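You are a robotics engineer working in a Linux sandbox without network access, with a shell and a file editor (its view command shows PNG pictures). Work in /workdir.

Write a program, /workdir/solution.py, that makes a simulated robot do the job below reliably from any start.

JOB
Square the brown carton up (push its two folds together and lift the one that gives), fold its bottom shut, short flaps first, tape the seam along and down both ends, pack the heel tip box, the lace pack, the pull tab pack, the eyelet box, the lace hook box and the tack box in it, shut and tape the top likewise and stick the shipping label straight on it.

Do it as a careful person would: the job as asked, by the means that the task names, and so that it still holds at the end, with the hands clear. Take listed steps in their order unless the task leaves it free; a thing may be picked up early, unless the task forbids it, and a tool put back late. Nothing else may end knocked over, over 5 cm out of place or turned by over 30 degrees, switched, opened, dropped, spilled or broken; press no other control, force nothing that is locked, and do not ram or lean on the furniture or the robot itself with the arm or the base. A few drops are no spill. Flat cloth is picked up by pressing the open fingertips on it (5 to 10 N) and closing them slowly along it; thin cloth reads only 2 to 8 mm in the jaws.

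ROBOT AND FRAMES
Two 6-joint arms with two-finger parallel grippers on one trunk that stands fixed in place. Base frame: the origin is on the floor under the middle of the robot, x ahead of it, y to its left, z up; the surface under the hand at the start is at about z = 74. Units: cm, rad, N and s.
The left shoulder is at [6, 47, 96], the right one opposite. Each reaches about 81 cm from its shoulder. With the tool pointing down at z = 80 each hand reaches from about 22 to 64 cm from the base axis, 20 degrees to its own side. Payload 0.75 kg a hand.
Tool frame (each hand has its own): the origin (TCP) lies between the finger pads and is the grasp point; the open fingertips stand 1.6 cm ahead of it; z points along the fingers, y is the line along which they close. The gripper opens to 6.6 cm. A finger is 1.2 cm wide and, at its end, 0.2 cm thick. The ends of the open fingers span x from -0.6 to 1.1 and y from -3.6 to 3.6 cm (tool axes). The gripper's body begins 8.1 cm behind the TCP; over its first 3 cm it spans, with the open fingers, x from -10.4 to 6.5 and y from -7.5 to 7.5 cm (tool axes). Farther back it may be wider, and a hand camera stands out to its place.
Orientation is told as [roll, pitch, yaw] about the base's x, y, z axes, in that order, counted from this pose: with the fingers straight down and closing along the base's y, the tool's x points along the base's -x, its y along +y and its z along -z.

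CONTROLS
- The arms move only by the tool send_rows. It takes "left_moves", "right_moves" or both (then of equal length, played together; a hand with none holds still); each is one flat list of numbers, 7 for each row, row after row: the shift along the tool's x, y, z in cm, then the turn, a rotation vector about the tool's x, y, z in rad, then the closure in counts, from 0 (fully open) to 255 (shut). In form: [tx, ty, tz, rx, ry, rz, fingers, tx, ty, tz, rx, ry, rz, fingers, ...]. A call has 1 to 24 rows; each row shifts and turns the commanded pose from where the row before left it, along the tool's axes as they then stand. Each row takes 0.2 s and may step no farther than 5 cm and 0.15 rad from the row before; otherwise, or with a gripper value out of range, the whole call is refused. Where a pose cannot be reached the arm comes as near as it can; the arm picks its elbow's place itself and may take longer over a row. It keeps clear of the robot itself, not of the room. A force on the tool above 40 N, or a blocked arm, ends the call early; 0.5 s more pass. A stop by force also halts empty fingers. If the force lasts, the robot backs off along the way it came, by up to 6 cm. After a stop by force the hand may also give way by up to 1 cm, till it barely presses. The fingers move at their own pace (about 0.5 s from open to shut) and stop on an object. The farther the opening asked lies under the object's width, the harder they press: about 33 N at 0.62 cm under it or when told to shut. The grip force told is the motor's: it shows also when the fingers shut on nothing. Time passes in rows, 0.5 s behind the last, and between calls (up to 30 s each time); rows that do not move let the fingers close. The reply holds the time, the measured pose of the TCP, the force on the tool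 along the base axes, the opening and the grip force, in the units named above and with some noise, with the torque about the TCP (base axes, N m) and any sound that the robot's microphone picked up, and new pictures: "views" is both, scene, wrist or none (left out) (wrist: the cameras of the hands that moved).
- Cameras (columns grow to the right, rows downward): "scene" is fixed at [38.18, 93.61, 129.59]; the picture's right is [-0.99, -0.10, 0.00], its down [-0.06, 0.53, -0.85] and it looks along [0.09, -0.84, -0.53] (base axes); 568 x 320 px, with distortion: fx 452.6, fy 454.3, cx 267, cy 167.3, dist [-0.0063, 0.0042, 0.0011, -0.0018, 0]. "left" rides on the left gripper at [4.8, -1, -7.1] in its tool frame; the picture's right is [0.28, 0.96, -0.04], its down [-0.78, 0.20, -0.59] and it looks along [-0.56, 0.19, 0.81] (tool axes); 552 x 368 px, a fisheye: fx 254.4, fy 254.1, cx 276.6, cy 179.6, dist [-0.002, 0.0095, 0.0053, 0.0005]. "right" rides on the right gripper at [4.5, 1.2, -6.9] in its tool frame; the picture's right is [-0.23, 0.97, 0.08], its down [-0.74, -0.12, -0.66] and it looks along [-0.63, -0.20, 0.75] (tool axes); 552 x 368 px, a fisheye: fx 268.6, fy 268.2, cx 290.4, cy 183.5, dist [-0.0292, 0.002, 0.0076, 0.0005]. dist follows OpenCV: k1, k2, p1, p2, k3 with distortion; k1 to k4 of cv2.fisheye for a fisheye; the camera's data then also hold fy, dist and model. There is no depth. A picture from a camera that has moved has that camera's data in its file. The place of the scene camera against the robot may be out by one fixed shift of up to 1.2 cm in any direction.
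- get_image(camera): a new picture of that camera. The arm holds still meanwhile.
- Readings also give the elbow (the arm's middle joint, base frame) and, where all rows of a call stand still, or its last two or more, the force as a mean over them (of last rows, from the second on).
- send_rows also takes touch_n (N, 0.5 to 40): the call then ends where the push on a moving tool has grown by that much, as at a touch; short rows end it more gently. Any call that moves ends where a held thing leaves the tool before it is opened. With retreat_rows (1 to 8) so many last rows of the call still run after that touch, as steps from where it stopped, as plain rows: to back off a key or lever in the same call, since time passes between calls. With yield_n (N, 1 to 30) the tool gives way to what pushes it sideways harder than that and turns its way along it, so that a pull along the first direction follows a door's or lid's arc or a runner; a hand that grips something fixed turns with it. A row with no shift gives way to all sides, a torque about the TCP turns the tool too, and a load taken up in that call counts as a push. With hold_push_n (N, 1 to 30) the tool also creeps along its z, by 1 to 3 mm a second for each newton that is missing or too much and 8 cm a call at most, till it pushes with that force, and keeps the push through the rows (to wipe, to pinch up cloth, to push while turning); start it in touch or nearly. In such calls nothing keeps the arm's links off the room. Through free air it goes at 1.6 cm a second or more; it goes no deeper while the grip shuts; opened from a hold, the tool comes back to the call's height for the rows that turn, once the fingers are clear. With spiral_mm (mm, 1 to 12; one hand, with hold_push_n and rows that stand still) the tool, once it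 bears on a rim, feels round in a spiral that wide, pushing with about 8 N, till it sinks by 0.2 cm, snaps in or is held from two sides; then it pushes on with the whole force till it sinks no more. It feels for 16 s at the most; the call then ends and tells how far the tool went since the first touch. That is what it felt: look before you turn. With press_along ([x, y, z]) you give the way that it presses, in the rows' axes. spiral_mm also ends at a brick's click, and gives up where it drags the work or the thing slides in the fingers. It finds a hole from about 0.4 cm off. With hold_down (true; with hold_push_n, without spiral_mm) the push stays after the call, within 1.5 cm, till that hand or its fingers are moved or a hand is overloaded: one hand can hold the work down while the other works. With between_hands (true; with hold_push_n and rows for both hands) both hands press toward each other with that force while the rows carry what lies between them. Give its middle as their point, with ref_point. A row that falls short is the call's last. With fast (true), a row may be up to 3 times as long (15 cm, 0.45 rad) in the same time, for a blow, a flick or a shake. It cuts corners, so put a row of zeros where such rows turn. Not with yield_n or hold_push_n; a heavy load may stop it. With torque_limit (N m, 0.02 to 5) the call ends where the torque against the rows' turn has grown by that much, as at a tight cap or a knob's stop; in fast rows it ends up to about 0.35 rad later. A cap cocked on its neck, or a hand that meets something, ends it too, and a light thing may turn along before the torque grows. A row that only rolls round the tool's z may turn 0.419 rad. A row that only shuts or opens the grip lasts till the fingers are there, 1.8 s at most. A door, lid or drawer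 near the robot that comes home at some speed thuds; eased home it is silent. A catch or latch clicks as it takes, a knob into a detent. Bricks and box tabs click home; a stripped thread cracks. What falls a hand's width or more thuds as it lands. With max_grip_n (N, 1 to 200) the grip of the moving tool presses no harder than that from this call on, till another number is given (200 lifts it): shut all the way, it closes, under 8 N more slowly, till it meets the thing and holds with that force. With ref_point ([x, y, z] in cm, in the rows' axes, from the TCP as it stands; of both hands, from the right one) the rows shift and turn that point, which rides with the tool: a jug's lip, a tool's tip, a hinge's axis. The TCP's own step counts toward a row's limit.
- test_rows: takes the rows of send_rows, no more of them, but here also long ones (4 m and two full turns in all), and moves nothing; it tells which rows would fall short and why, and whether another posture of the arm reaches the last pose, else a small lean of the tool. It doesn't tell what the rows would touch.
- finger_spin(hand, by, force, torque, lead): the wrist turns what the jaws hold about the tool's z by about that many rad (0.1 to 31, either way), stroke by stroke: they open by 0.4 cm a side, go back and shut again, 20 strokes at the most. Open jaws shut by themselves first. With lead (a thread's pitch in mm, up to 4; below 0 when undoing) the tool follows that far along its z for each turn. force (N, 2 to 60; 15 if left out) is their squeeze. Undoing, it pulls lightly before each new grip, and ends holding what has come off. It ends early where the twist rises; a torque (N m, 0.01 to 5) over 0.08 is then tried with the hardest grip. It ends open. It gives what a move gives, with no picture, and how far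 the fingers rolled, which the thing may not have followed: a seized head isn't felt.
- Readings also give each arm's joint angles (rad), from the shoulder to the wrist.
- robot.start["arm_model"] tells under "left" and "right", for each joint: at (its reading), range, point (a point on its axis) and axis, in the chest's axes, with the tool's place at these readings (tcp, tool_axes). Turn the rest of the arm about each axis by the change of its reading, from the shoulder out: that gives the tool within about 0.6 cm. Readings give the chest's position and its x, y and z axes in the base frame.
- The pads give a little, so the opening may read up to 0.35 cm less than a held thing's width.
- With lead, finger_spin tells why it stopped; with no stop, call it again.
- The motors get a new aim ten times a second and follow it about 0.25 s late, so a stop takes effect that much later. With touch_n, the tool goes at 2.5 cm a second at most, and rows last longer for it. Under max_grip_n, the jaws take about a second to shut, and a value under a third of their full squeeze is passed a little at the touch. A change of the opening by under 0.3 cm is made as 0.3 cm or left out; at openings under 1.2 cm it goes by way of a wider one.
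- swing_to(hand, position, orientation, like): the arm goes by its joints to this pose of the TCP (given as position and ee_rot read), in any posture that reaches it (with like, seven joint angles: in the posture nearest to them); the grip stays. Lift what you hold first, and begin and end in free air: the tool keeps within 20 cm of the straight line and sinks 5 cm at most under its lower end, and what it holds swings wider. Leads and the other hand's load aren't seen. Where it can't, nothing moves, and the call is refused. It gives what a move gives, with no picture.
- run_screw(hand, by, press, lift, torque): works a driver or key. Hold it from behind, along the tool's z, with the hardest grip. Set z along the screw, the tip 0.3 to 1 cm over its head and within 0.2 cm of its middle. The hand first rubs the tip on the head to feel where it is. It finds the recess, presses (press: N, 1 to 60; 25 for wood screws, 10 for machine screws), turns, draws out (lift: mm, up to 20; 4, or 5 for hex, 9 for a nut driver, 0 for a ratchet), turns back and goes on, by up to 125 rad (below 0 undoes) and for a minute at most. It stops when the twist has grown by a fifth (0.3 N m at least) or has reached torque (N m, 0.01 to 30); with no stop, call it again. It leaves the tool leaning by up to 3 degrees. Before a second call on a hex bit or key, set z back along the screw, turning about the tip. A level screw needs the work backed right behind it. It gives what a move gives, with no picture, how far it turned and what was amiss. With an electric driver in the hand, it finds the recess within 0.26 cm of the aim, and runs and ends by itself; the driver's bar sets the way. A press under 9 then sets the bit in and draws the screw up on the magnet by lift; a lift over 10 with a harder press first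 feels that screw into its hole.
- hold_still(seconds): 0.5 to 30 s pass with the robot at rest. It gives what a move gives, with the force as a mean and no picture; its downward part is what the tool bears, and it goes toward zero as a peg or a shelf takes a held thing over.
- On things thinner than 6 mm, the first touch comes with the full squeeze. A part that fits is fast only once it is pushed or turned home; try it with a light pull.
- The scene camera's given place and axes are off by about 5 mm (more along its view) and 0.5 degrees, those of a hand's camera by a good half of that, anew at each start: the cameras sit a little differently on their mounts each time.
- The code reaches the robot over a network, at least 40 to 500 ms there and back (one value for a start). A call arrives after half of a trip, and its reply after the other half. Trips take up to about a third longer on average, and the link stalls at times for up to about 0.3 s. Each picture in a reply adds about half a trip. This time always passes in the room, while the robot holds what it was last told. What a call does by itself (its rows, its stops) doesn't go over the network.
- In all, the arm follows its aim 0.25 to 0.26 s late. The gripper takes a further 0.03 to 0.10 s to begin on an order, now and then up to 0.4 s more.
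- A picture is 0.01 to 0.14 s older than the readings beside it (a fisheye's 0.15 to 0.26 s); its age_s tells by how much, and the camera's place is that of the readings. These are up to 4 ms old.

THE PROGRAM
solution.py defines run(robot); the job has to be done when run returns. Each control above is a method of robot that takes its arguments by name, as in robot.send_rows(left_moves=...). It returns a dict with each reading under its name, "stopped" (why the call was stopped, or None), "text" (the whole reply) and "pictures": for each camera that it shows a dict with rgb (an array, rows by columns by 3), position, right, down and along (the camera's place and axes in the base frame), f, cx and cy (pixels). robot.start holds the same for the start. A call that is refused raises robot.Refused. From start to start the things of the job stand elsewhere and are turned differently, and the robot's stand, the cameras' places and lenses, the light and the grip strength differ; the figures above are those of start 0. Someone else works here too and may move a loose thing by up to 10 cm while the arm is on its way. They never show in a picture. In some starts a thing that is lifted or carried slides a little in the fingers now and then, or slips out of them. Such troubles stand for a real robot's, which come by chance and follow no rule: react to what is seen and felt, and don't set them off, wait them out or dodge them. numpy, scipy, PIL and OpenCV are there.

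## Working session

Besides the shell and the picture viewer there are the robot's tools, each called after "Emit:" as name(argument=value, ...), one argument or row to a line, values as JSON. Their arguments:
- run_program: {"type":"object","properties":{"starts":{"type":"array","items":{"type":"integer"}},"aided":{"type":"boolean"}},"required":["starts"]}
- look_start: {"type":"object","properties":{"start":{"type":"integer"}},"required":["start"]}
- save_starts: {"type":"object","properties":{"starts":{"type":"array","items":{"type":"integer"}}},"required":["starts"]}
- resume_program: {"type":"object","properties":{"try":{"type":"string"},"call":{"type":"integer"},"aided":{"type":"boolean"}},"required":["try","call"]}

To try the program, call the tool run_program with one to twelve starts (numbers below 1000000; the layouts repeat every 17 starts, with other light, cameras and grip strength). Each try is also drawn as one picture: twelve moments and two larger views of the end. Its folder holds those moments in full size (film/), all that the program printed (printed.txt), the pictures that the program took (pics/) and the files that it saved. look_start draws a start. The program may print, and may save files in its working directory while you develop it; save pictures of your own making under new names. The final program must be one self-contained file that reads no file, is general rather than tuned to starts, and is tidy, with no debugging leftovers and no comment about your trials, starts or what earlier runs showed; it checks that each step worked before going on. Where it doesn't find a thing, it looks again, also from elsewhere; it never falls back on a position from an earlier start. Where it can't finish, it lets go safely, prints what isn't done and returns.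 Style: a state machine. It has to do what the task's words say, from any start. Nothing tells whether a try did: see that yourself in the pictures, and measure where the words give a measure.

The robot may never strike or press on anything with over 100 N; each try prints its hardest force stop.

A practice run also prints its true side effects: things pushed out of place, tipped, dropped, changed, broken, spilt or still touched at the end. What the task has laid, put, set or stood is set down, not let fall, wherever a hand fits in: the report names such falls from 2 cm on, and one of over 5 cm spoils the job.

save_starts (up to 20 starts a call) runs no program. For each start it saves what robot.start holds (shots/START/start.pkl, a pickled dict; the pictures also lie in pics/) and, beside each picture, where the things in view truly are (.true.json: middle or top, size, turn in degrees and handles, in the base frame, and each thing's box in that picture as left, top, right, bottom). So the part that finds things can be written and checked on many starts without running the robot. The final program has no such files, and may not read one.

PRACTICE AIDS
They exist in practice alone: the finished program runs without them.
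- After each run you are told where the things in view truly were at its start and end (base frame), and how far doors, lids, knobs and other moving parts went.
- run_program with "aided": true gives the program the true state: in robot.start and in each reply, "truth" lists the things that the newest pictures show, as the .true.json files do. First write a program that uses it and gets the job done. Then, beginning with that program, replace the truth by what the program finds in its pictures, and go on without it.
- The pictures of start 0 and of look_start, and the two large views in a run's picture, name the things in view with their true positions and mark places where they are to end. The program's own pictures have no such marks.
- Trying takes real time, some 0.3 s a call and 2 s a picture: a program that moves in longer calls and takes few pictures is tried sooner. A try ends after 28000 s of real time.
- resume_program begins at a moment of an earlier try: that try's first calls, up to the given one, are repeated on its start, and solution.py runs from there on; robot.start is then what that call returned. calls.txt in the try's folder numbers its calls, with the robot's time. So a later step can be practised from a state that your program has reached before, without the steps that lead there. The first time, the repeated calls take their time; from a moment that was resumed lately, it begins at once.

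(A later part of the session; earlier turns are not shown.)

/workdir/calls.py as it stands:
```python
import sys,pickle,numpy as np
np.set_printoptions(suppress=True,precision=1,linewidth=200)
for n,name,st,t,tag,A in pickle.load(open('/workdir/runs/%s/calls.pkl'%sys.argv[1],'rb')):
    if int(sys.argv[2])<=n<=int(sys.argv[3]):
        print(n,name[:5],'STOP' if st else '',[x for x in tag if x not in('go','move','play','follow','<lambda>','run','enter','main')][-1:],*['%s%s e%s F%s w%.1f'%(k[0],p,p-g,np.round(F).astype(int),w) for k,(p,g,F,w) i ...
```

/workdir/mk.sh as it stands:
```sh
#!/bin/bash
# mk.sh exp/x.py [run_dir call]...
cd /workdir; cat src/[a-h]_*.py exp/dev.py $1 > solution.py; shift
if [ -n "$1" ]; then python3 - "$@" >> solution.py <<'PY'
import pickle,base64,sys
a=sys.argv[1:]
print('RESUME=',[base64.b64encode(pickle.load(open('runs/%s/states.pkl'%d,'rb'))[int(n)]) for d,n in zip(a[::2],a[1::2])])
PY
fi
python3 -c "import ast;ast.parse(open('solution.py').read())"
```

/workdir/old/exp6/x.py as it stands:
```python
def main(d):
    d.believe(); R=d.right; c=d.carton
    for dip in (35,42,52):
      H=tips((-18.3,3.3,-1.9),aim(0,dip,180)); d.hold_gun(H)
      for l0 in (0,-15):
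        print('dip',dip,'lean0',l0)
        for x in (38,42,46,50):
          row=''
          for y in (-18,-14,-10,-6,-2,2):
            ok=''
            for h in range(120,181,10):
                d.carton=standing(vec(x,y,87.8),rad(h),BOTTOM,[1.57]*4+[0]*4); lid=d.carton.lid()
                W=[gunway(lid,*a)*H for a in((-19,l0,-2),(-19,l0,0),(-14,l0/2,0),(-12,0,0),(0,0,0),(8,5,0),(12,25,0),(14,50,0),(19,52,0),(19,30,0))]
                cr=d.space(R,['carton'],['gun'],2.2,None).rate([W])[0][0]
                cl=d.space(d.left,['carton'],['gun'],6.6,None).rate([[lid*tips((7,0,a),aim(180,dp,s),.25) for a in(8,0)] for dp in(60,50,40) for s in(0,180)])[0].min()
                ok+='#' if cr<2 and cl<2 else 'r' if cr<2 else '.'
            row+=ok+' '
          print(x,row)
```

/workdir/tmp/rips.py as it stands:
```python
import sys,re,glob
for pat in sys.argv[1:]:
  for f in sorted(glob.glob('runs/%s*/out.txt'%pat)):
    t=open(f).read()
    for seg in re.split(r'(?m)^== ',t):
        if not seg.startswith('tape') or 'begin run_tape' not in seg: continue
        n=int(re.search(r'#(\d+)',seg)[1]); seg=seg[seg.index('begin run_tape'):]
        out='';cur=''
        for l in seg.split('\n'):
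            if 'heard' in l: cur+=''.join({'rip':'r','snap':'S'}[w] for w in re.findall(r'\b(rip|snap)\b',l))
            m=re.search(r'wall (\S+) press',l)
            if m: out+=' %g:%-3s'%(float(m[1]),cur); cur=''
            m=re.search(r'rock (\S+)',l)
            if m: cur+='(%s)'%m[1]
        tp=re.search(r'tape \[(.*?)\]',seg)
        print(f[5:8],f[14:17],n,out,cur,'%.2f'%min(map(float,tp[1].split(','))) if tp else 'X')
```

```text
truly, parts that move: brown carton left wall turns from 90 (shut) to 0 (open) degrees: 2 at the start, 2 to 97.6 on the way, 88 at the end; brown carton front bottom flap turns from 90 (shut) to 0 (open) degrees: 0 at the start, -1.2 to 90.3 on the way, 90 at the end; brown carton left bottom flap turns from 90 (shut) to 0 (open) degrees: 0 at the start, -0.4 to 143.1 on the way, 89.7 at the end; brown carton back wall turns from 90 (shut) to 0 (open) degrees: 178 at the start, 47.6 to 178 on the way, 92 at the end; brown carton back bottom flap turns from 90 (shut) to 0 (open) degrees: 0 at the start, 0 to 90.3 on the way, 90 at the end; brown carton left top flap turns from 90 (shut) to 0 (open) degrees: 0 at the start, 0 to 121.7 on the way, 90 at the end; brown carton right bottom flap turns from 90 (shut) to 0 (open) degrees: -0 at the start, -2 to 143.1 on the way, 89.7 at the end; brown carton right wall turns from 90 (shut) to 0 (open) degrees: 2 at the start, 2 to 132.4 on the way, 88 at the end
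pack: the pull tab pack is no longer where it was
tape: stopped in row 10 (right hand): the held thing left the tool; the commanded pose is now the measured one

start 340: the program ran to its end; ended at 2055 s after 974 calls; force stops 0; side effects: none; picture: runs/122_start340/film.png
truly, at the start (base frame, cm): brown carton middle [41.6, 9.6, 74.2], turned -88.0 degrees; heel tip box middle [66.9, 41.7, 76.5], turned 143.0 degrees; brown carton inside top [37.1, 9.4, 82.9], turned -88.0 degrees; lace pack middle [59.5, 33.4, 75.9], turned 64.0 degrees; pull tab pack middle [72.6, 34.2, 75.8], turned 44.0 degrees; eyelet box middle [52.0, 36.4, 76.2], turned 74.0 degrees; lace hook box middle [63.9, 26.4, 76.2], turned 145.0 degrees; tack box middle [59.4, 44.3, 76.1], turned 78.0 degrees; shipping label middle [61.9, -42.9, 81.6], turned -89.0 degrees; brown carton back bottom flap middle [32.7, -7.7, 75.2], turned to 0.0 degrees (shut 90.0, open 0.0); brown carton back wall middle [42.1, -7.4, 75.2], turned to 178.0 degrees (shut 90.0, open 0.0); brown carton front bottom flap middle [32.2, 9.3, 74.2], turned to 0.0 degrees (shut 90.0, open 0.0); brown carton left bottom flap middle [32.5, 12.8, 74.9], turned to 0.0 degrees (shut 90.0, open 0.0); brown carton left wall middle [41.5, 13.1, 74.9], turned to 2.0 degrees (shut 90.0, open 0.0); brown carton back top flap middle [51.5, -7.1, 75.2], turned to 0.0 degrees (shut 90.0, open 0.0); brown carton left top flap middle [50.5, 13.4, 74.9], turned to 0.0 degrees (shut 90.0, open 0.0)
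truly, at the end (base frame, cm): brown carton middle [41.9, -3.0, 79.3], turned -22.0 degrees; shipping label middle [37.6, -14.3, 84.5], turned -113.0 degrees; red tape gun middle [40.0, -34.8, 76.9], turned -7.0 degrees; brown carton back top flap middle [37.1, -15.2, 84.3], turned to 90.2 degrees (shut 90.0, open 0.0); brown carton back wall middle [35.5, -19.2, 79.3], turned to 90.6 degrees (shut 90.0, open 0.0); brown carton right top flap middle [46.0, -14.1, 84.0], turned to 90.0 degrees (shut 90.0, open 0.0); brown carton right wall middle [50.0, -15.7, 79.3], turned to 89.4 degrees (shut 90.0, open 0.0); label feeder middle [64.5, -42.8, 77.8], turned -89.0 degrees; brown carton left top flap middle [31.5, -8.1, 84.0], turned to 90.0 degrees (shut 90.0, open 0.0); brown carton front top flap middle [40.3, -7.0, 84.3], turned to 90.3 degrees (shut 90.0, open 0.0); spares board middle [62.6, 35.7, 74.3], turned -132.0 degrees; brown carton left wall middle [27.4, -6.5, 79.3], turned to 89.4 degrees (shut 90.0, open 0.0)
truly, parts that move: brown carton back bottom flap turns from 90 (shut) to 0 (open) degrees: 0 at the start, 0 to 90.4 on the way, 90 at the end; brown carton back wall turns from 90 (shut) to 0 (open) degrees: 178 at the start, 47.6 to 178 on the way, 90.6 at the end; brown carton front bottom flap turns from 90 (shut) to 0 (open) degrees: 0 at the start, -0.9 to 90.4 on the way, 90 at the end; brown carton left bottom flap turns from 90 (shut) to 0 (open) degrees: 0 at the start, -0.1 to 140 on the way, 89.7 at the end; brown carton left wall turns from 90 (shut) to 0 (open) degrees: 2 at the start, 2 to 96.8 on the way, 89.4 at the end; brown carton back top flap turns from 90 (shut) to 0 (open) degrees: 0 at the start, -1 to 90.6 on the way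, 90.2 at the end; brown carton left top flap turns from 90 (shut) to 0 (open) degrees: 0 at the start, 0 to 118.2 on the way, 90 at the end; brown carton right wall turns from 90 (shut) to 0 (open) degrees: 2 at the start, 2 to 132.4 on the way, 89.4 at the end
tape: the roller has slipped off the flaps
tape: the roller has slipped off the flaps
tape: the tape does not run along the seam and down both ends
tape: the tape does not run along the seam and down both ends
pack: stopped in row 3 (left hand): the held thing left the tool; the commanded pose is now the measured one
tape: the roller has slipped off the flaps

start 341: the program ran to its end; ended at 1469 s after 610 calls; force stops 3, the hardest at 40 N; side effects: none; picture: runs/122_start341/film.png
truly, at the start (base frame, cm): brown carton middle [43.6, 16.3, 74.9], turned -77.0 degrees; heel tip box middle [27.8, 41.4, 77.2], turned 5.0 degrees; brown carton inside top [39.3, 15.4, 83.6], turned -77.0 degrees; lace pack middle [24.3, 47.4, 76.5], turned 6.0 degrees; pull tab pack middle [37.9, 46.7, 76.4], turned 49.0 degrees; eyelet box middle [41.0, 39.3, 76.9], turned 146.0 degrees; lace hook box middle [33.0, 53.5, 76.9], turned -70.0 degrees; tack box middle [32.1, 34.1, 76.8], turned 155.0 degrees; shipping label middle [73.0, -24.3, 82.3], turned -78.0 degrees; brown carton back bottom flap middle [38.2, -2.3, 75.9], turned to 0.0 degrees (shut 90.0, open 0.0); brown carton right bottom flap middle [39.3, -5.6, 75.2], turned to -0.0 degrees (shut 90.0, open 0.0); brown carton back wall middle [47.3, -0.2, 75.9], turned to 178.0 degrees (shut 90.0, open 0.0); brown carton front bottom flap middle [34.5, 14.3, 74.9], turned to 0.0 degrees (shut 90.0, open 0.0); brown carton left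 bottom flap middle [34.1, 17.8, 75.6], turned to 0.0 degrees (shut 90.0, open 0.0); brown carton left wall middle [42.8, 19.8, 75.6], turned to 2.0 degrees (shut 90.0, open 0.0); spares board middle [32.5, 44.2, 75.0], turned 30.0 degrees
truly, at the end (base frame, cm): brown carton middle [43.0, 4.6, 80.0], turned -29.0 degrees; shipping label middle [37.2, -6.5, 85.3], turned -118.0 degrees; spares board middle [32.5, 44.2, 75.0], turned 30.0 degrees; red tape gun middle [49.0, -22.8, 77.7], turned 39.0 degrees; brown carton back wall middle [35.2, -10.9, 80.0], turned to 92.1 degrees (shut 90.0, open 0.0); brown carton back top flap middle [37.3, -7.1, 85.1], turned to 90.2 degrees (shut 90.0, open 0.0); brown carton right top flap middle [45.9, -7.1, 84.7], turned to 90.0 degrees (shut 90.0, open 0.0); brown carton right wall middle [49.8, -9.0, 80.0], turned to 87.9 degrees (shut 90.0, open 0.0)
truly, parts that move: brown carton back bottom flap turns from 90 (shut) to 0 (open) degrees: 0 at the start, 0 to 90.3 on the way, 90 at the end; brown carton right bottom flap turns from 90 (shut) to 0 (open) degrees: -0 at the start, -0 to 144.2 on the way, 89.7 at the end; brown carton back wall turns from 90 (shut) to 0 (open) degrees: 178 at the start, 49.5 to 178 on the way, 92.1 at the end; brown carton front bottom flap turns from 90 (shut) to 0 (open) degrees: 0 at the start, -1.6 to 90.3 on the way, 90 at the end; brown carton left bottom flap turns from 90 (shut) to 0 (open) degrees: 0 at the start, -0.9 to 142 on the way, 89.7 at the end; brown carton left wall turns from 90 (shut) to 0 (open) degrees: 2 at the start, 2 to 95.8 on the way, 87.9 at the end; brown carton left top flap turns from 90 (shut) to 0 (open) degrees: 0 at the start, 0 to 121.5 on the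 way, 90 at the end; brown carton front top flap turns from 90 (shut) to 0 (open) degrees: 0 at the start, -0.9 to 90.3 on the way, 90.2 at the end
tape: stopped in row 3 (right hand): the force on the tool passed its limit at 40 N (the readings are from after the stop); the commanded pose is now the measured one
```

```bash
cd /workdir && cat tmp/fm.py tmp/cn.py; ls runs/122_start332; sed -n 58,112p runs/122_start332/calls.txt | cut -c1-170
```

```text
import sys,cv2,numpy as np
cols=int(sys.argv[1]); sc=float(sys.argv[2]); ims=[]
for a in sys.argv[3:]:
    d,ns=a.split(':'); r,s=d.split('/')
    for n in ns.split(','):
        im=cv2.imread('runs/%s_start%s/pics/%03d_%s.png'%(r,s,int(n[:-1]),{'l':'left','r':'right','s':'scene'}[n[-1]]))
        c=np.zeros((368,568,3),np.uint8); im=im[:368,:568]; c[:im.shape[0],:im.shape[1]]=im
        c=cv2.resize(c,None,fx=sc,fy=sc,interpolation=cv2.INTER_AREA); cv2.putText(c,s+' '+n,(3,14),0,0.5,(0,255,255),1); ims.append(c)
while len(ims)%cols: ims.append(ims[0]*0)
cv2.imwrite('tmp/m.png',np.vstack([np.hstack(ims[i:i+cols]) for i in range(0,len(ims),cols)]))
import sys,os
d='runs/'+sys.argv[1]; pics=sorted(f[:-4] for f in os.listdir(d+'/pics') if f.endswith('png') and not f.startswith('000'))
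calls=[l.split() for l in open(d+'/calls.txt') if 'get_image' in l]
for p,c in zip(pics,calls):
    if p[:3] in sys.argv[2:]: print(p,c)
calls.txt
film
film.png
pics
printed.txt
solution.py
58 141.3 s get_image
59 145.1 s send_rows
60 145.6 s get_image
61 162.5 s send_rows
62 162.9 s get_image
63 164.9 s send_rows
64 166.1 s send_rows
65 167.2 s send_rows
66 170.3 s send_rows
67 171.5 s send_rows
68 172.7 s send_rows
69 175.8 s send_rows
70 177.7 s send_rows
71 180.2 s send_rows
72 180.6 s get_image
73 181.2 s get_image
74 181.8 s get_image
75 185.4 s send_rows
76 185.8 s get_image
77 188.4 s send_rows
78 189.5 s send_rows
79 191.2 s send_rows
80 195.4 s send_rows
81 199.2 s send_rows
82 201.7 s send_rows
83 202.9 s swing_to
84 204.0 s swing_to
85 205.4 s send_rows
86 206.5 s swing_to
87 207.7 s swing_to
88 209.2 s send_rows
89 210.3 s swing_to
90 211.4 s swing_to
91 212.9 s send_rows
92 214.8 s send_rows
93 216.4 s send_rows
94 218.3 s send_rows
95 224.2 s send_rows
96 224.6 s get_image
97 225.3 s get_image
98 225.9 s get_image
99 232.6 s send_rows
100 233.0 s get_image
101 235.6 s send_rows
102 238.7 s send_rows
103 241.2 s send_rows
104 242.5 s swing_to
105 243.6 s swing_to
106 245.7 s send_rows
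107 249.8 s send_rows
108 253.0 s send_rows
109 259.0 s hold_still
110 262.7 s send_rows
111 267.8 s send_rows
112 268.1 s get_image
```

View /workdir/runs/122_start332/film.png

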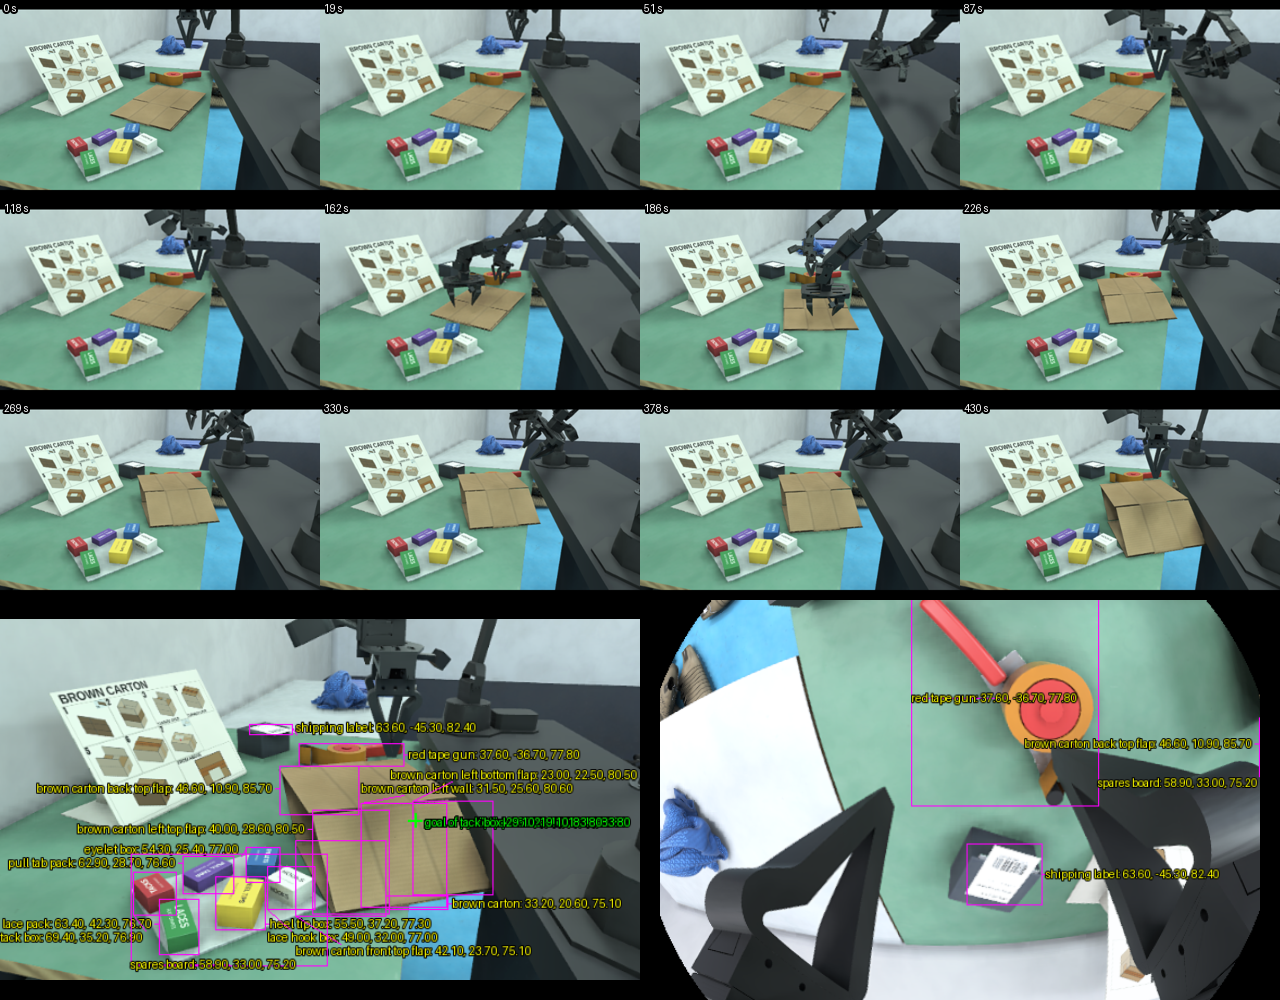

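```bash
cd /workdir && cat exp/all.py && ./mk.sh exp/all.py
```

```text
def main(d): d.run()
```

Emit:
run_program(
  starts=[332,333,338,340,341],
  aided=true,
)

```text
start 332: the program ran to its end; ended at 1448 s after 548 calls; force stops 0; side effects: none; picture: runs/123_start332/film.png
truly, at the start (base frame, cm): brown carton middle [48.7, 4.2, 75.1], turned -114.0 degrees; heel tip box middle [55.4, 37.1, 77.3], turned 87.0 degrees; brown carton inside top [44.6, 6.0, 83.8], turned -114.0 degrees; lace pack middle [63.2, 42.3, 76.7], turned 118.0 degrees; pull tab pack middle [62.8, 28.6, 76.6], turned 56.0 degrees; eyelet box middle [54.2, 25.3, 77.0], turned 92.0 degrees; lace hook box middle [48.9, 31.9, 77.0], turned 143.0 degrees; tack box middle [69.3, 35.2, 76.9], turned -46.0 degrees; shipping label middle [63.6, -45.3, 82.4], turned -127.0 degrees; brown carton back bottom flap middle [33.1, -7.4, 76.1], turned to 0.0 degrees (shut 90.0, open 0.0); brown carton back wall middle [41.6, -11.3, 76.1], turned to 178.0 degrees (shut 90.0, open 0.0); brown carton left bottom flap middle [41.9, 11.1, 75.8], turned to 0.0 degrees (shut 90.0, open 0.0); brown carton front bottom flap middle [40.1, 8.1, 75.1], turned to 0.0 degrees (shut 90.0, open 0.0); spares board middle [58.7, 32.9, 75.2], turned -52.0 degrees; brown carton back top flap middle [50.2, -15.2, 76.1], turned to 0.0 degrees (shut 90.0, open 0.0); brown carton left wall middle [50.1, 7.4, 75.8], turned to 2.0 degrees (shut 90.0, open 0.0)
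truly, at the end (base frame, cm): brown carton middle [42.7, -2.3, 80.1], turned -18.0 degrees; shipping label middle [38.9, -14.0, 85.4], turned -108.0 degrees; red tape gun middle [39.4, -36.1, 77.8], turned 24.0 degrees; brown carton back wall middle [37.6, -18.9, 80.1], turned to 91.4 degrees (shut 90.0, open 0.0); brown carton back top flap middle [38.9, -14.8, 85.2], turned to 90.1 degrees (shut 90.0, open 0.0); spares board middle [58.7, 33.0, 75.2], turned -52.0 degrees; label feeder middle [65.6, -46.9, 78.7], turned -127.0 degrees; brown carton left top flap middle [32.7, -8.0, 84.8], turned to 90.0 degrees (shut 90.0, open 0.0); brown carton front top flap middle [41.3, -6.4, 85.2], turned to 90.2 degrees (shut 90.0, open 0.0); brown carton left wall middle [28.6, -6.7, 80.1], turned to 88.6 degrees (shut 90.0, open 0.0)
truly, parts that move: brown carton back bottom flap turns from 90 (shut) to 0 (open) degrees: 0 at the start, 0 to 90.4 on the way, 90 at the end; brown carton back wall turns from 90 (shut) to 0 (open) degrees: 178 at the start, 47.3 to 178 on the way, 91.4 at the end; brown carton left bottom flap turns from 90 (shut) to 0 (open) degrees: 0 at the start, 0 to 141 on the way, 89.7 at the end; brown carton front bottom flap turns from 90 (shut) to 0 (open) degrees: 0 at the start, -0.2 to 90.3 on the way, 90 at the end; brown carton back top flap turns from 90 (shut) to 0 (open) degrees: 0 at the start, -2.7 to 90.6 on the way, 90.1 at the end; brown carton left wall turns from 90 (shut) to 0 (open) degrees: 2 at the start, 2 to 132.7 on the way, 88.6 at the end; brown carton right top flap turns from 90 (shut) to 0 (open) degrees: -0 at the start, -0 to 120.4 on the way, 90 at the end; brown carton right wall turns from 90 (shut) to 0 (open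) degrees: 2 at the start, 2 to 89.7 on the way, 88.6 at the end

start 333: the program ran to its end; ended at 1401 s after 536 calls; force stops 0; side effects: none; picture: runs/123_start333/film.png
truly, at the start (base frame, cm): brown carton middle [43.0, -0.9, 74.6], turned -78.0 degrees; heel tip box middle [44.0, 29.1, 76.8], turned -49.0 degrees; brown carton inside top [38.7, -1.8, 83.2], turned -78.0 degrees; lace pack middle [33.4, 27.9, 76.2], turned -41.0 degrees; pull tab pack middle [42.2, 20.3, 76.0], turned -22.0 degrees; eyelet box middle [33.3, 20.7, 76.5], turned -24.0 degrees; lace hook box middle [32.5, 36.3, 76.5], turned -107.0 degrees; tack box middle [43.2, 37.5, 76.4], turned 39.0 degrees; shipping label middle [76.2, -33.3, 81.9], turned -100.0 degrees; spares board middle [38.4, 28.5, 74.7], turned -174.0 degrees; brown carton left bottom flap middle [33.5, 0.7, 75.2], turned to 0.0 degrees (shut 90.0, open 0.0); brown carton front bottom flap middle [33.8, -2.8, 74.6], turned to 0.0 degrees (shut 90.0, open 0.0); brown carton left wall middle [42.3, 2.5, 75.2], turned to 2.0 degrees (shut 90.0, open 0.0); brown carton back bottom flap middle [37.4, -19.5, 75.5], turned to 0.0 degrees (shut 90.0, open 0.0); brown carton left top flap middle [51.1, 4.4, 75.2], turned to 0.0 degrees (shut 90.0, open 0.0); brown carton right bottom flap middle [38.5, -22.8, 74.9], turned to -0.0 degrees (shut 90.0, open 0.0)
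truly, at the end (base frame, cm): brown carton middle [49.4, 1.3, 79.6], turned -30.0 degrees; shipping label middle [43.1, -10.0, 84.9], turned -121.0 degrees; spares board middle [38.4, 28.5, 74.7], turned -174.0 degrees; red tape gun middle [53.7, -37.8, 77.3], turned 58.0 degrees; brown carton back wall middle [41.1, -14.0, 79.6], turned to 91.6 degrees (shut 90.0, open 0.0); brown carton back top flap middle [43.2, -10.2, 84.7], turned to 90.0 degrees (shut 90.0, open 0.0); brown carton right top flap middle [52.0, -10.4, 84.3], turned to 90.0 degrees (shut 90.0, open 0.0); brown carton right wall middle [55.8, -12.5, 79.6], turned to 88.4 degrees (shut 90.0, open 0.0); brown carton back bottom flap middle [43.2, -10.2, 74.6], turned to 90.0 degrees (shut 90.0, open 0.0); brown carton left top flap middle [38.5, -2.3, 84.3], turned to 90.0 degrees (shut 90.0, open 0.0)
truly, parts that move: brown carton left bottom flap turns from 90 (shut) to 0 (open) degrees: 0 at the start, -0.7 to 143.7 on the way, 89.7 at the end; brown carton front bottom flap turns from 90 (shut) to 0 (open) degrees: 0 at the start, -1.6 to 90.3 on the way, 90 at the end; brown carton left wall turns from 90 (shut) to 0 (open) degrees: 2 at the start, 2 to 97 on the way, 88.4 at the end; brown carton back bottom flap turns from 90 (shut) to 0 (open) degrees: 0 at the start, 0 to 90.3 on the way, 90 at the end; brown carton left top flap turns from 90 (shut) to 0 (open) degrees: 0 at the start, 0 to 122.2 on the way, 90 at the end; brown carton right bottom flap turns from 90 (shut) to 0 (open) degrees: -0 at the start, -1.6 to 142.9 on the way, 89.7 at the end; brown carton right wall turns from 90 (shut) to 0 (open) degrees: 2 at the start, 2 to 132.9 on the way, 88.4 at the end; brown carton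 back wall turns from 90 (shut) to 0 (open) degrees: 178 at the start, 47.1 to 178 on the way, 91.6 at the end

start 338: the program ran to its end; ended at 1336 s after 530 calls; force stops 0; side effects: none; picture: runs/123_start338/film.png
truly, at the start (base frame, cm): brown carton middle [45.4, 10.3, 75.0], turned -93.0 degrees; heel tip box middle [39.8, 33.0, 77.1], turned 164.0 degrees; brown carton inside top [41.0, 10.5, 83.7], turned -93.0 degrees; lace pack middle [40.8, 41.2, 76.6], turned -46.0 degrees; pull tab pack middle [31.5, 30.6, 76.5], turned 118.0 degrees; eyelet box middle [47.3, 44.3, 76.9], turned -68.0 degrees; lace hook box middle [29.9, 43.9, 76.9], turned -91.0 degrees; tack box middle [47.6, 30.9, 76.8], turned 155.0 degrees; shipping label middle [72.8, -21.8, 82.4], turned -86.0 degrees; brown carton back bottom flap middle [35.2, -6.2, 76.0], turned to 0.0 degrees (shut 90.0, open 0.0); brown carton right bottom flap middle [35.4, -9.8, 75.3], turned to -0.0 degrees (shut 90.0, open 0.0); brown carton back wall middle [44.6, -6.7, 76.0], turned to 178.0 degrees (shut 90.0, open 0.0); brown carton right wall middle [44.4, -10.2, 75.3], turned to 2.0 degrees (shut 90.0, open 0.0); brown carton front bottom flap middle [36.1, 10.7, 75.0], turned to 0.0 degrees (shut 90.0, open 0.0); brown carton left bottom flap middle [36.6, 14.2, 75.7], turned to 0.0 degrees (shut 90.0, open 0.0); brown carton back top flap middle [53.9, -7.2, 76.0], turned to 0.0 degrees (shut 90.0, open 0.0)
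truly, at the end (base frame, cm): brown carton middle [47.2, 4.6, 80.1], turned -29.0 degrees; shipping label middle [41.5, -6.8, 85.4], turned -119.0 degrees; spares board middle [39.4, 37.7, 75.2], turned 94.0 degrees; red tape gun middle [48.3, -28.5, 77.8], turned 31.0 degrees; brown carton back wall middle [39.3, -10.9, 80.1], turned to 91.7 degrees (shut 90.0, open 0.0); brown carton back top flap middle [41.4, -7.1, 85.2], turned to 90.1 degrees (shut 90.0, open 0.0); brown carton right top flap middle [50.1, -7.0, 84.8], turned to 90.0 degrees (shut 90.0, open 0.0); brown carton right wall middle [54.0, -9.0, 80.1], turned to 88.3 degrees (shut 90.0, open 0.0)
truly, parts that move: brown carton back bottom flap turns from 90 (shut) to 0 (open) degrees: 0 at the start, 0 to 90.3 on the way, 90 at the end; brown carton right bottom flap turns from 90 (shut) to 0 (open) degrees: -0 at the start, -0 to 143.1 on the way, 89.7 at the end; brown carton back wall turns from 90 (shut) to 0 (open) degrees: 178 at the start, 47.2 to 178 on the way, 91.7 at the end; brown carton right wall turns from 90 (shut) to 0 (open) degrees: 2 at the start, 2 to 132.8 on the way, 88.3 at the end; brown carton front bottom flap turns from 90 (shut) to 0 (open) degrees: 0 at the start, -1.6 to 90.3 on the way, 90 at the end; brown carton left bottom flap turns from 90 (shut) to 0 (open) degrees: 0 at the start, -0.3 to 143.8 on the way, 89.7 at the end; brown carton back top flap turns from 90 (shut) to 0 (open) degrees: 0 at the start, -2.8 to 90.6 on the way, 90.1 at the end; brown carton left wall turns from 90 (shut) to 0 (open) degrees: 2 at the start, 2 to 132.8 on the way, 88.3 at the end

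start 340: the program ran to its end; ended at 1202 s after 536 calls; force stops 0; side effects: none; picture: runs/123_start340/film.png
truly, at the start (base frame, cm): brown carton middle [41.6, 9.6, 74.2], turned -88.0 degrees; heel tip box middle [66.9, 41.7, 76.5], turned 143.0 degrees; brown carton inside top [37.1, 9.4, 82.9], turned -88.0 degrees; lace pack middle [59.5, 33.4, 75.9], turned 64.0 degrees; pull tab pack middle [72.6, 34.2, 75.8], turned 44.0 degrees; eyelet box middle [52.0, 36.4, 76.2], turned 74.0 degrees; lace hook box middle [63.9, 26.4, 76.2], turned 145.0 degrees; tack box middle [59.4, 44.3, 76.1], turned 78.0 degrees; shipping label middle [61.9, -42.9, 81.6], turned -89.0 degrees; brown carton back bottom flap middle [32.7, -7.7, 75.2], turned to 0.0 degrees (shut 90.0, open 0.0); brown carton back wall middle [42.1, -7.4, 75.2], turned to 178.0 degrees (shut 90.0, open 0.0); brown carton front bottom flap middle [32.2, 9.3, 74.2], turned to 0.0 degrees (shut 90.0, open 0.0); brown carton left bottom flap middle [32.5, 12.8, 74.9], turned to 0.0 degrees (shut 90.0, open 0.0); brown carton left wall middle [41.5, 13.1, 74.9], turned to 2.0 degrees (shut 90.0, open 0.0); brown carton back top flap middle [51.5, -7.1, 75.2], turned to 0.0 degrees (shut 90.0, open 0.0); brown carton left top flap middle [50.5, 13.4, 74.9], turned to 0.0 degrees (shut 90.0, open 0.0)
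truly, at the end (base frame, cm): brown carton middle [44.2, 3.4, 79.3], turned -31.0 degrees; shipping label middle [37.8, -7.1, 84.5], turned -121.0 degrees; red tape gun middle [39.3, -33.6, 76.9], turned -7.0 degrees; brown carton back wall middle [35.4, -11.6, 79.3], turned to 90.2 degrees (shut 90.0, open 0.0); brown carton back top flap middle [37.6, -7.9, 84.3], turned to 90.2 degrees (shut 90.0, open 0.0); label feeder middle [64.6, -42.8, 77.8], turned -89.0 degrees; spares board middle [62.6, 35.7, 74.3], turned -132.0 degrees; brown carton right top flap middle [46.5, -8.1, 84.0], turned to 90.0 degrees (shut 90.0, open 0.0); brown carton right wall middle [50.3, -10.3, 79.3], turned to 89.8 degrees (shut 90.0, open 0.0)
truly, parts that move: brown carton back bottom flap turns from 90 (shut) to 0 (open) degrees: 0 at the start, 0 to 90.4 on the way, 90 at the end; brown carton back wall turns from 90 (shut) to 0 (open) degrees: 178 at the start, 47.7 to 178 on the way, 90.2 at the end; brown carton front bottom flap turns from 90 (shut) to 0 (open) degrees: 0 at the start, -1.1 to 90.3 on the way, 90 at the end; brown carton left bottom flap turns from 90 (shut) to 0 (open) degrees: 0 at the start, 0 to 140.6 on the way, 89.7 at the end; brown carton left wall turns from 90 (shut) to 0 (open) degrees: 2 at the start, 2 to 97.6 on the way, 89.8 at the end; brown carton back top flap turns from 90 (shut) to 0 (open) degrees: 0 at the start, 0 to 90.8 on the way, 90.2 at the end; brown carton left top flap turns from 90 (shut) to 0 (open) degrees: 0 at the start, 0 to 121.7 on the way, 90 at the end; brown carton right wall turns from 90 (shut) to 0 (open) degrees: 2 at the start, 2 to 132.3 on the way, 89.8 at the end

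start 341: the program ran to its end; ended at 1420 s after 551 calls; force stops 6, the hardest at 40 N; side effects: none; picture: runs/123_start341/film.png
truly, at the start (base frame, cm): brown carton middle [43.6, 16.3, 74.9], turned -77.0 degrees; heel tip box middle [27.8, 41.4, 77.2], turned 5.0 degrees; brown carton inside top [39.3, 15.4, 83.6], turned -77.0 degrees; lace pack middle [24.3, 47.4, 76.5], turned 6.0 degrees; pull tab pack middle [37.9, 46.7, 76.4], turned 49.0 degrees; eyelet box middle [41.0, 39.3, 76.9], turned 146.0 degrees; lace hook box middle [33.0, 53.5, 76.9], turned -70.0 degrees; tack box middle [32.1, 34.1, 76.8], turned 155.0 degrees; shipping label middle [73.0, -24.3, 82.3], turned -78.0 degrees; brown carton back bottom flap middle [38.2, -2.3, 75.9], turned to 0.0 degrees (shut 90.0, open 0.0); brown carton right bottom flap middle [39.3, -5.6, 75.2], turned to -0.0 degrees (shut 90.0, open 0.0); brown carton back wall middle [47.3, -0.2, 75.9], turned to 178.0 degrees (shut 90.0, open 0.0); brown carton front bottom flap middle [34.5, 14.3, 74.9], turned to 0.0 degrees (shut 90.0, open 0.0); brown carton left bottom flap middle [34.1, 17.8, 75.6], turned to 0.0 degrees (shut 90.0, open 0.0); brown carton left wall middle [42.8, 19.8, 75.6], turned to 2.0 degrees (shut 90.0, open 0.0); spares board middle [32.5, 44.2, 75.0], turned 30.0 degrees
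truly, at the end (base frame, cm): brown carton middle [51.1, 1.1, 80.0], turned -110.0 degrees; pull tab pack middle [48.9, 10.2, 76.6], turned -109.0 degrees; eyelet box middle [41.8, 12.7, 77.1], turned 70.0 degrees; shipping label middle [73.0, -24.3, 82.3], turned -78.0 degrees; spares board middle [32.5, 44.0, 75.0], turned 31.0 degrees; red tape gun middle [49.1, -23.1, 77.7], turned 39.0 degrees; brown carton left wall middle [46.9, 15.2, 80.0], turned to 87.8 degrees (shut 90.0, open 0.0); brown carton left top flap middle [45.6, 11.1, 85.0], turned to 85.8 degrees (shut 90.0, open 0.0); brown carton back top flap middle [37.8, 5.2, 87.7], turned to 52.1 degrees (shut 90.0, open 0.0); brown carton right wall middle [38.7, -7.7, 80.0], turned to 87.8 degrees (shut 90.0, open 0.0); brown carton right top flap middle [40.0, -3.6, 84.8], turned to 88.9 degrees (shut 90.0, open 0.0); brown carton back wall middle [34.5, 6.4, 80.0], turned to 92.2 degrees (shut 90.0, open 0.0); brown carton left bottom flap middle [45.6, 11.1, 75.3], turned to 89.7 degrees (shut 90.0, open 0.0)
truly, parts that move: brown carton back bottom flap turns from 90 (shut) to 0 (open) degrees: 0 at the start, 0 to 90.3 on the way, 90 at the end; brown carton right bottom flap turns from 90 (shut) to 0 (open) degrees: -0 at the start, -0 to 142.3 on the way, 89.7 at the end; brown carton back wall turns from 90 (shut) to 0 (open) degrees: 178 at the start, 47.6 to 178 on the way, 92.2 at the end; brown carton front bottom flap turns from 90 (shut) to 0 (open) degrees: 0 at the start, -1.8 to 90.3 on the way, 90 at the end; brown carton left bottom flap turns from 90 (shut) to 0 (open) degrees: 0 at the start, -1.6 to 143 on the way, 89.7 at the end; brown carton left wall turns from 90 (shut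) to 0 (open) degrees: 2 at the start, 2 to 95.4 on the way, 87.8 at the end; brown carton left top flap turns from 90 (shut) to 0 (open) degrees: 0 at the start, 0 to 120.5 on the way, 85.8 at the end; brown carton front top flap turns from 90 (shut) to 0 (open) degrees: 0 at the start, -1.3 to 2.4 on the way, 1.2 at the end
```

```bash
cd /workdir && grep -E "^!!|FAIL|astray|TXT.*(stopped|thud)|Not done" runs/123_*/out.txt | cut -c10-230; python3 tmp/rips.py 123
```

```text
start340/out.txt:   astray right [ 0.1   0.05 -0.11  1.7  -0.48  0.48]
start341/out.txt:!! #83 square_up the fold does not give [('square_up', 2281), ('open_up', 1589), ('lift_fold', 1579)]
start341/out.txt:   TXT 209 stopped in row 13 (right hand): the force on the tool passed its limit at 40 N
start341/out.txt:   TXT 212 stopped in row 3 (right hand): the force on the tool passed its limit at 40 N
start341/out.txt:   TXT 215 stopped in row 3 (right hand): the force on the tool passed its limit at 40 N
start341/out.txt:!! #217 tape stopped in row 3 (right hand): the force on the tool passed its limit at 40 N (t [('tape', 2316), ('run_tape', 1984), ('start_tape', 1972), ('roll', 1935), ('go', 1258)]
start341/out.txt:   TXT 218 stopped in row 3 (right hand): the force on the tool passed its limit at 40 N
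start341/out.txt:   TXT 221 stopped in row 3 (right hand): the force on the tool passed its limit at 40 N
start341/out.txt:   TXT 224 stopped in row 3 (right hand): the force on the tool passed its limit at 40 N
start341/out.txt:!! #226 tape stopped in row 3 (right hand): the force on the tool passed its limit at 40 N (t [('put_gun_back', 1890), ('begin', 2477), ('begin', 1238), ('travel', 1299), ('arrives', 1282), ('check', 1191
start341/out.txt:!! #514 shut_long_flaps the hands have no room to work [('shut_long_flaps', 2306), ('fold_long', 1675), ('begin', 2477), ('begin', 1233), ('check', 1191)]
start341/out.txt:!! #522 shut_long_flaps the hands have no room to work [('shut_long_flaps', 2306), ('fold_long', 1675), ('begin', 2477), ('begin', 1233), ('check', 1191)]
start341/out.txt:!! #530 shut_long_flaps the hands have no room to work [('shut_long_flaps', 2306), ('fold_long', 1675), ('begin', 2477), ('begin', 1233), ('check', 1191)]
start341/out.txt:!! #538 shut_long_flaps the hands have no room to work [('shut_long_flaps', 2306), ('fold_long', 1675), ('begin', 2477), ('begin', 1233), ('check', 1191)]
start341/out.txt:!! #546 shut_long_flaps the hands have no room to work [('shut_long_flaps', 2306), ('fold_long', 1675), ('begin', 2477), ('begin', 1233), ('check', 1191)]
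start341/out.txt:Not done: shutting and taping the top, sticking the label on straight
123 332 149  -20:    -17.5:r   -15:r   -11:r   -7:r   -3.5:r   0:r   3.7:r   7.4:r   11:rr  15.2:r   17.3:r   19.5:    S 1.00
123 332 426  -20:r   -17.5:Sr  -15:r   -10.7:r   -7:r   -3.5:r   0:r   3.7:r   7.4:r   11:rr  15.2:rr  17.3:r   19.5:Sr  SrS 1.00
123 333 149  -20:    -17.5:r   -15:r   -10.9:r   -7:r   -3.5:r   0:r   3.7:r   7.4:r   11:rr  15.2:rr  17.3:r   19.5:    S 0.96
123 333 405  -20:r   -17.5:Sr  -15:r   -11:r   -7:r   -3.5:r   0:r   3.7:r   7.4:r   11:rr  15.2:r   17.3:r   19.5:Sr  SrSrS 1.00
123 338 147  -20:    -17.5:r   -15:r   -10.9:r   -7:r   -3.5:r   0:r   3.7:r   7.4:r   11:rr  15.2:r   17.3:r   19.5:    S 1.00
123 338 399  -20:r   -17.5:Sr  -15:r   -10.3:r   -7:r   -3.5:r   0:r   3.7:r   7.4:r   11:rr  15.2:r   17.3:r   19.5:Sr  SrS 1.00
123 340 140  -20:    -17.5:r   -15:r   -10.8:r   -7:r   -3.5:r   0:r   3.7:rr  7.4:rr  11:rr  15.2:r   17.3:r   19.5:    S 0.96
123 340 402  -20:r   -17.5:Sr  -15:rr  -10.8:(1.2)(-1.2)(0) -7:r   -3.5:r   0:r   3.7:r   7.4:r   11:rr  15.2:r   17.3:r   19.5:Sr  rS 1.00
123 341 179  -20:    -17.5:     X
123 341 239  -20:    -17.5:r   -15:r   -10.1:r(1.2)(-1.2)(0) -7:r   -3.5:r   0:r   3.7:r   7.4:r   11:rr  15.2:r   17.3:r   19.5:    S 0.96
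```

```bash
cd /workdir && awk '/^== shut_short_flaps #4/,0' runs/123_start341/out.txt | grep -vE "share|TXT" | cut -c1-150 | head -40; sed -n '/^== tape #179/,/^== tape #239/p' runs/123_start341/out.txt | grep -vE "share" | cut -c1-150 | head -30; python3 calls.py 123_start341 200 232 r
```

```text
== shut_short_flaps #468 t1061 real1116 cpu129
   site 84 4.123293119045046
   shift to [ 36.07  11.52 -98.6 ]
   #469 begin shift cost 0.2 choice 118 ['l']
       seen  (35.9 11.3 80.3) yaw -100.9 up 1.00 corner 87.7 [ 2 -1 -2  0]
   #482 begin fold_short cost 1.6 choice 3 ['l', 'r']
       seen  (35.9 11.2 80.3) yaw -101.0 up 1.00 corner 87.9 [ 2 70 -2 71]
== shut_long_flaps #492 t1154 real1238 cpu176
   site 12 1.17078132200017
   #492 begin tuck cost 2.2 choice 2 ['l', 'r']
       meant (35.9 11.2 80.3) yaw -101.0 up 1.00 corner 87.9 [ 2 87 52 87]
       seen  (35.7 11.2 80.3) yaw -100.7 up 1.00 corner 88.2 [96 90 48 86]
       TRUE  (35.9 11.2 80.2) yaw -100.4 up 1.00 corner 87.8 [-1 89 52 86]
   site 201 inf
   site 77 3.8321648168697227
   shift to [  42.71    3.62 -107.48]
   #504 begin shift cost 6.7 choice 9 ['l', 'r']
       meant (42.7 3.6 80.3) yaw -107.5 up 1.00 corner 88.2 [96 90 48 86]
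       seen  (43.0 3.4 80.3) yaw -110.1 up 1.00 corner 87.8 [ 2 89 51 85]
   site 201 inf
   #514 begin fold_long cost inf choice 0 []
!! #514 shut_long_flaps the hands have no room to work [('shut_long_flaps', 2306), ('fold_long', 1675), ('begin', 2477), ('begin', 1233), ('check', 11
   #514 at l tip[26.4 16.3 96.6] e[-0.02 -0.24 -0.02] F[ 4. -8. -4.] w6.58
   #514 at r tip[ 29.8  -4.  102.6] e[-0.14 -0.1   0.38] F[ 8. 18.  4.] w6.61
       seen  (43.0 3.4 80.3) yaw -110.2 up 1.00 corner 87.7 [ 2 89 51 85]
== shut_long_flaps #522 t1262 real1372 cpu223
   site 201 inf
   site 1 -1.0
   site 201 inf
   #522 begin fold_long cost inf choice 0 []
!! #522 shut_long_flaps the hands have no room to work [('shut_long_flaps', 2306), ('fold_long', 1675), ('begin', 2477), ('begin', 1233), ('check', 11
   #522 at l tip[26.7 16.  96.5] e[-0.07 -0.32 -0.19] F[-1. -1.  6.] w6.58
   #522 at r tip[ 30.   -4.4 102.2] e[-0.28 -0.26  0.02] F[0. 3. 7.] w6.61
       seen  (43.0 3.4 80.3) yaw -110.1 up 1.00 corner 87.7 [ 2 89 51 85]
== shut_long_flaps #530 t1300 real1431 cpu257
   site 201 inf
   site 1 -1.0
   site 201 inf
   #530 begin fold_long cost inf choice 0 []
!! #530 shut_long_flaps the hands have no room to work [('shut_long_flaps', 2306), ('fold_long', 1675), ('begin', 2477), ('begin', 1233), ('check', 11
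== tape #179 t431 real421 cpu77
   search tape gun 0.8968253968253969 [ 62.11 -18.2   77.79]
   #181 begin take_gun cost 2.8 choice 72 ['r']
   confirm tape gun 0.8166666666666667 [0.4  0.26 0.03] 0.004846980683117286
   #187 begin see_grasp cost 0.0 choice 10 ['r']
   grasp [ 39.09 -16.39  -1.43  -0.06  -0.01   0.  ] 0.9064748201438849
       TRUE gun [ 0.34 -0.26  0.34] [ 0.35 -0.31  0.37]
   #192 begin run_tape cost 8.2 choice 4.040055743710562 ['l', 'r']
   pressed [(25, np.float64(2.7))]
   wall -20.0 press 4.2 given 2.3 [-11.7   0.7  -7. ]
   wall -17.5 press 4.2 given 2.1 [-11.5   0.6  -4.4]
   TXT 209 stopped in row 13 (right hand): the force on the tool passed its limit at 40 N
   TXT 212 stopped in row 3 (right hand): the force on the tool passed its limit at 40 N
   TXT 215 stopped in row 3 (right hand): the force on the tool passed its limit at 40 N
!! #217 tape stopped in row 3 (right hand): the force on the tool passed its limit at 40 N (t [('tape', 2316), ('run_tape', 1984), ('start_tape', 1972
   #217 at l tip[34.4  2.2 94.5] e[ 0.   -0.05  0.16] F[-1.  3. -1.] w6.61
   #217 at r tip[ 57.3  -6.3 102.5] e[0.01 0.01 0.01] F[12.  6.  0.] w2.2
   #217 begin put_gun_back cost 2.3 choice 66 ['r']
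   TXT 218 stopped in row 3 (right hand): the force on the tool passed its limit at 40 N
   TXT 221 stopped in row 3 (right hand): the force on the tool passed its limit at 40 N
   TXT 224 stopped in row 3 (right hand): the force on the tool passed its limit at 40 N
!! #226 tape stopped in row 3 (right hand): the force on the tool passed its limit at 40 N (t [('put_gun_back', 1890), ('begin', 2477), ('begin', 1238
   #226 at l tip[34.6  1.9 95.1] e[-0.03 -0.03  0.08] F[-1.  4. -2.] w6.61
   #226 at r tip[ 58.8  -8.3 101. ] e[-0.04 -0.01  0.04] F[-1. -1. -5.] w2.2
   #226 begin put_gun_back cost 2.3 choice 66 ['r']
       meant (40.4 0.1 88.6) yaw -26.1 up -1.00 corner 89.8 [90 90 90 90]
       seen  (40.9 0.1 88.6) yaw -24.3 up -1.00 corner 88.0 [51 87 53 90]
== tape #239 t540 real557 cpu81
200 send_  ['press'] r[ 56.7  -5.8 104.3] e[ 0.5  0.2 -0.6] F[-25 -18 -15] w2.2
201 send_  ['press'] r[ 56.7  -5.8 104.3] e[ 0.5  0.2 -0.6] F[-25 -18 -14] w2.2
202 send_  ['press'] r[ 56.7  -5.8 104.3] e[ 0.5  0.2 -0.6] F[-25 -17 -14] w2.2
203 send_  ['press'] r[ 56.7  -5.8 104.3] e[ 0.5  0.2 -0.6] F[-25 -17 -15] w2.2
204 send_  ['roll'] r[ 55.3  -5.5 103. ] e[ 0.8 -0.3 -1.6] F[17 10  3] w2.2
205 send_  ['roll'] r[ 55.   -5.6 103.1] e[ 1.  -0.7 -1.4] F[-14 -12 -12] w2.3
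206 send_  ['roll'] r[ 54.8  -5.6 103.1] e[ 1.  -0.8 -1.3] F[-11 -11 -11] w2.3
207 send_  ['roll'] r[ 55.   -5.8 103. ] e[ 1.4 -1.1 -1.3] F[16  7  5] w2.3
208 send_  ['roll'] r[ 54.5  -5.4 105.8] e[ 1.4 -1.  -1.2] F[ 10   0 -10] w2.3
209 send_ STOP ['roll'] r[ 57.6  -6.5 105.2] e[ 1.3 -0.5  0.3] F[-26 -17 -15] w2.2
210 swing  ['roll'] r[ 57.6  -6.5 105.2] e[ 1.4 -0.5  0.3] F[-23 -14 -13] w2.2
211 swing  ['roll'] r[ 57.6  -6.5 105.1] e[-0. -0. -0.] F[-8 -5 -9] w2.2
212 send_ STOP ['roll'] r[ 57.5  -6.5 103.6] e[ 1.2 -0.4 -1.3] F[-25 -16 -14] w2.2
213 swing  ['roll'] r[ 57.4  -6.5 103.8] e[ 1.2 -0.4 -1.1] F[-27 -17 -15] w2.2
214 swing  ['roll'] r[ 57.5  -6.4 103.9] e[0. 0. 0.] F[16 10  4] w2.2
215 send_ STOP ['roll'] r[ 57.3  -6.4 102.2] e[ 1.1 -0.4 -2.7] F[-23 -15 -14] w2.2
216 swing  [] r[ 57.3  -6.3 102.5] e[ 1.1 -0.3 -2.4] F[-27 -18 -15] w2.2
217 swing  [] r[ 57.3  -6.3 102.5] e[0. 0. 0.] F[12  6  0] w2.2
218 send_ STOP ['arrives'] r[ 57.9  -7.1 101.1] e[ -3.5  14.  -13.2] F[-22 -13 -13] w2.2
219 swing  ['arrives'] r[ 57.7  -6.9 101.4] e[ -3.8  14.2 -12.9] F[-22 -14 -12] w2.2
220 swing  ['arrives'] r[ 57.7  -6.8 101.6] e[0.  0.  0.1] F[-18 -11 -14] w2.2
221 send_ STOP ['arrives'] r[ 58.3  -7.7 100.7] e[ -3.2  13.4 -13.7] F[-26 -17 -12] w2.2
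222 swing  ['arrives'] r[ 58.2  -7.7 100.8] e[ -3.2  13.4 -13.6] F[-23 -15 -12] w2.2
223 swing  ['arrives'] r[ 58.3  -7.7 100.8] e[ 0.1 -0.   0. ] F[ 2  1 -4] w2.2
224 send_ STOP ['arrives'] r[ 58.9  -8.2 101.1] e[ -2.6  12.9 -13.3] F[-9 -6 -5] w2.2
225 swing  ['arrives'] r[ 58.8  -8.2 101. ] e[ -2.6  12.9 -13.4] F[-15 -10  -6] w2.2
226 swing  ['arrives'] r[ 58.8  -8.3 101. ] e[-0. -0.  0.] F[-1 -1 -5] w2.2
227 send_  ['arrives'] r[ 55.3 -24.2 106. ] e[-0.1  0.1 -0.1] F[21  9  1] w2.2
228 send_  ['arrives'] r[ 47.1 -27.   89.4] e[ 0.2 -0.  -0.5] F[3 1 3] w2.2
229 send_  ['put_gun_back'] r[ 47.  -26.9  76. ] e[0.  0.1 0.2] F[3 0 6] w2.2
230 send_  ['set_grip'] r[ 46.9 -26.9  75.8] e[-0.   0.1 -0. ] F[3 1 4] w5.0
231 send_  ['put_gun_back'] r[ 45.4 -27.9  83.6] e[-0.2 -0.1 -0.2] F[ 3  2 -8] w5.0
232 send_  ['let_go'] r[ 45.4 -27.9  83.7] e[-0.2 -0.1 -0.2] F[ 4  2 -8] w5.0
```

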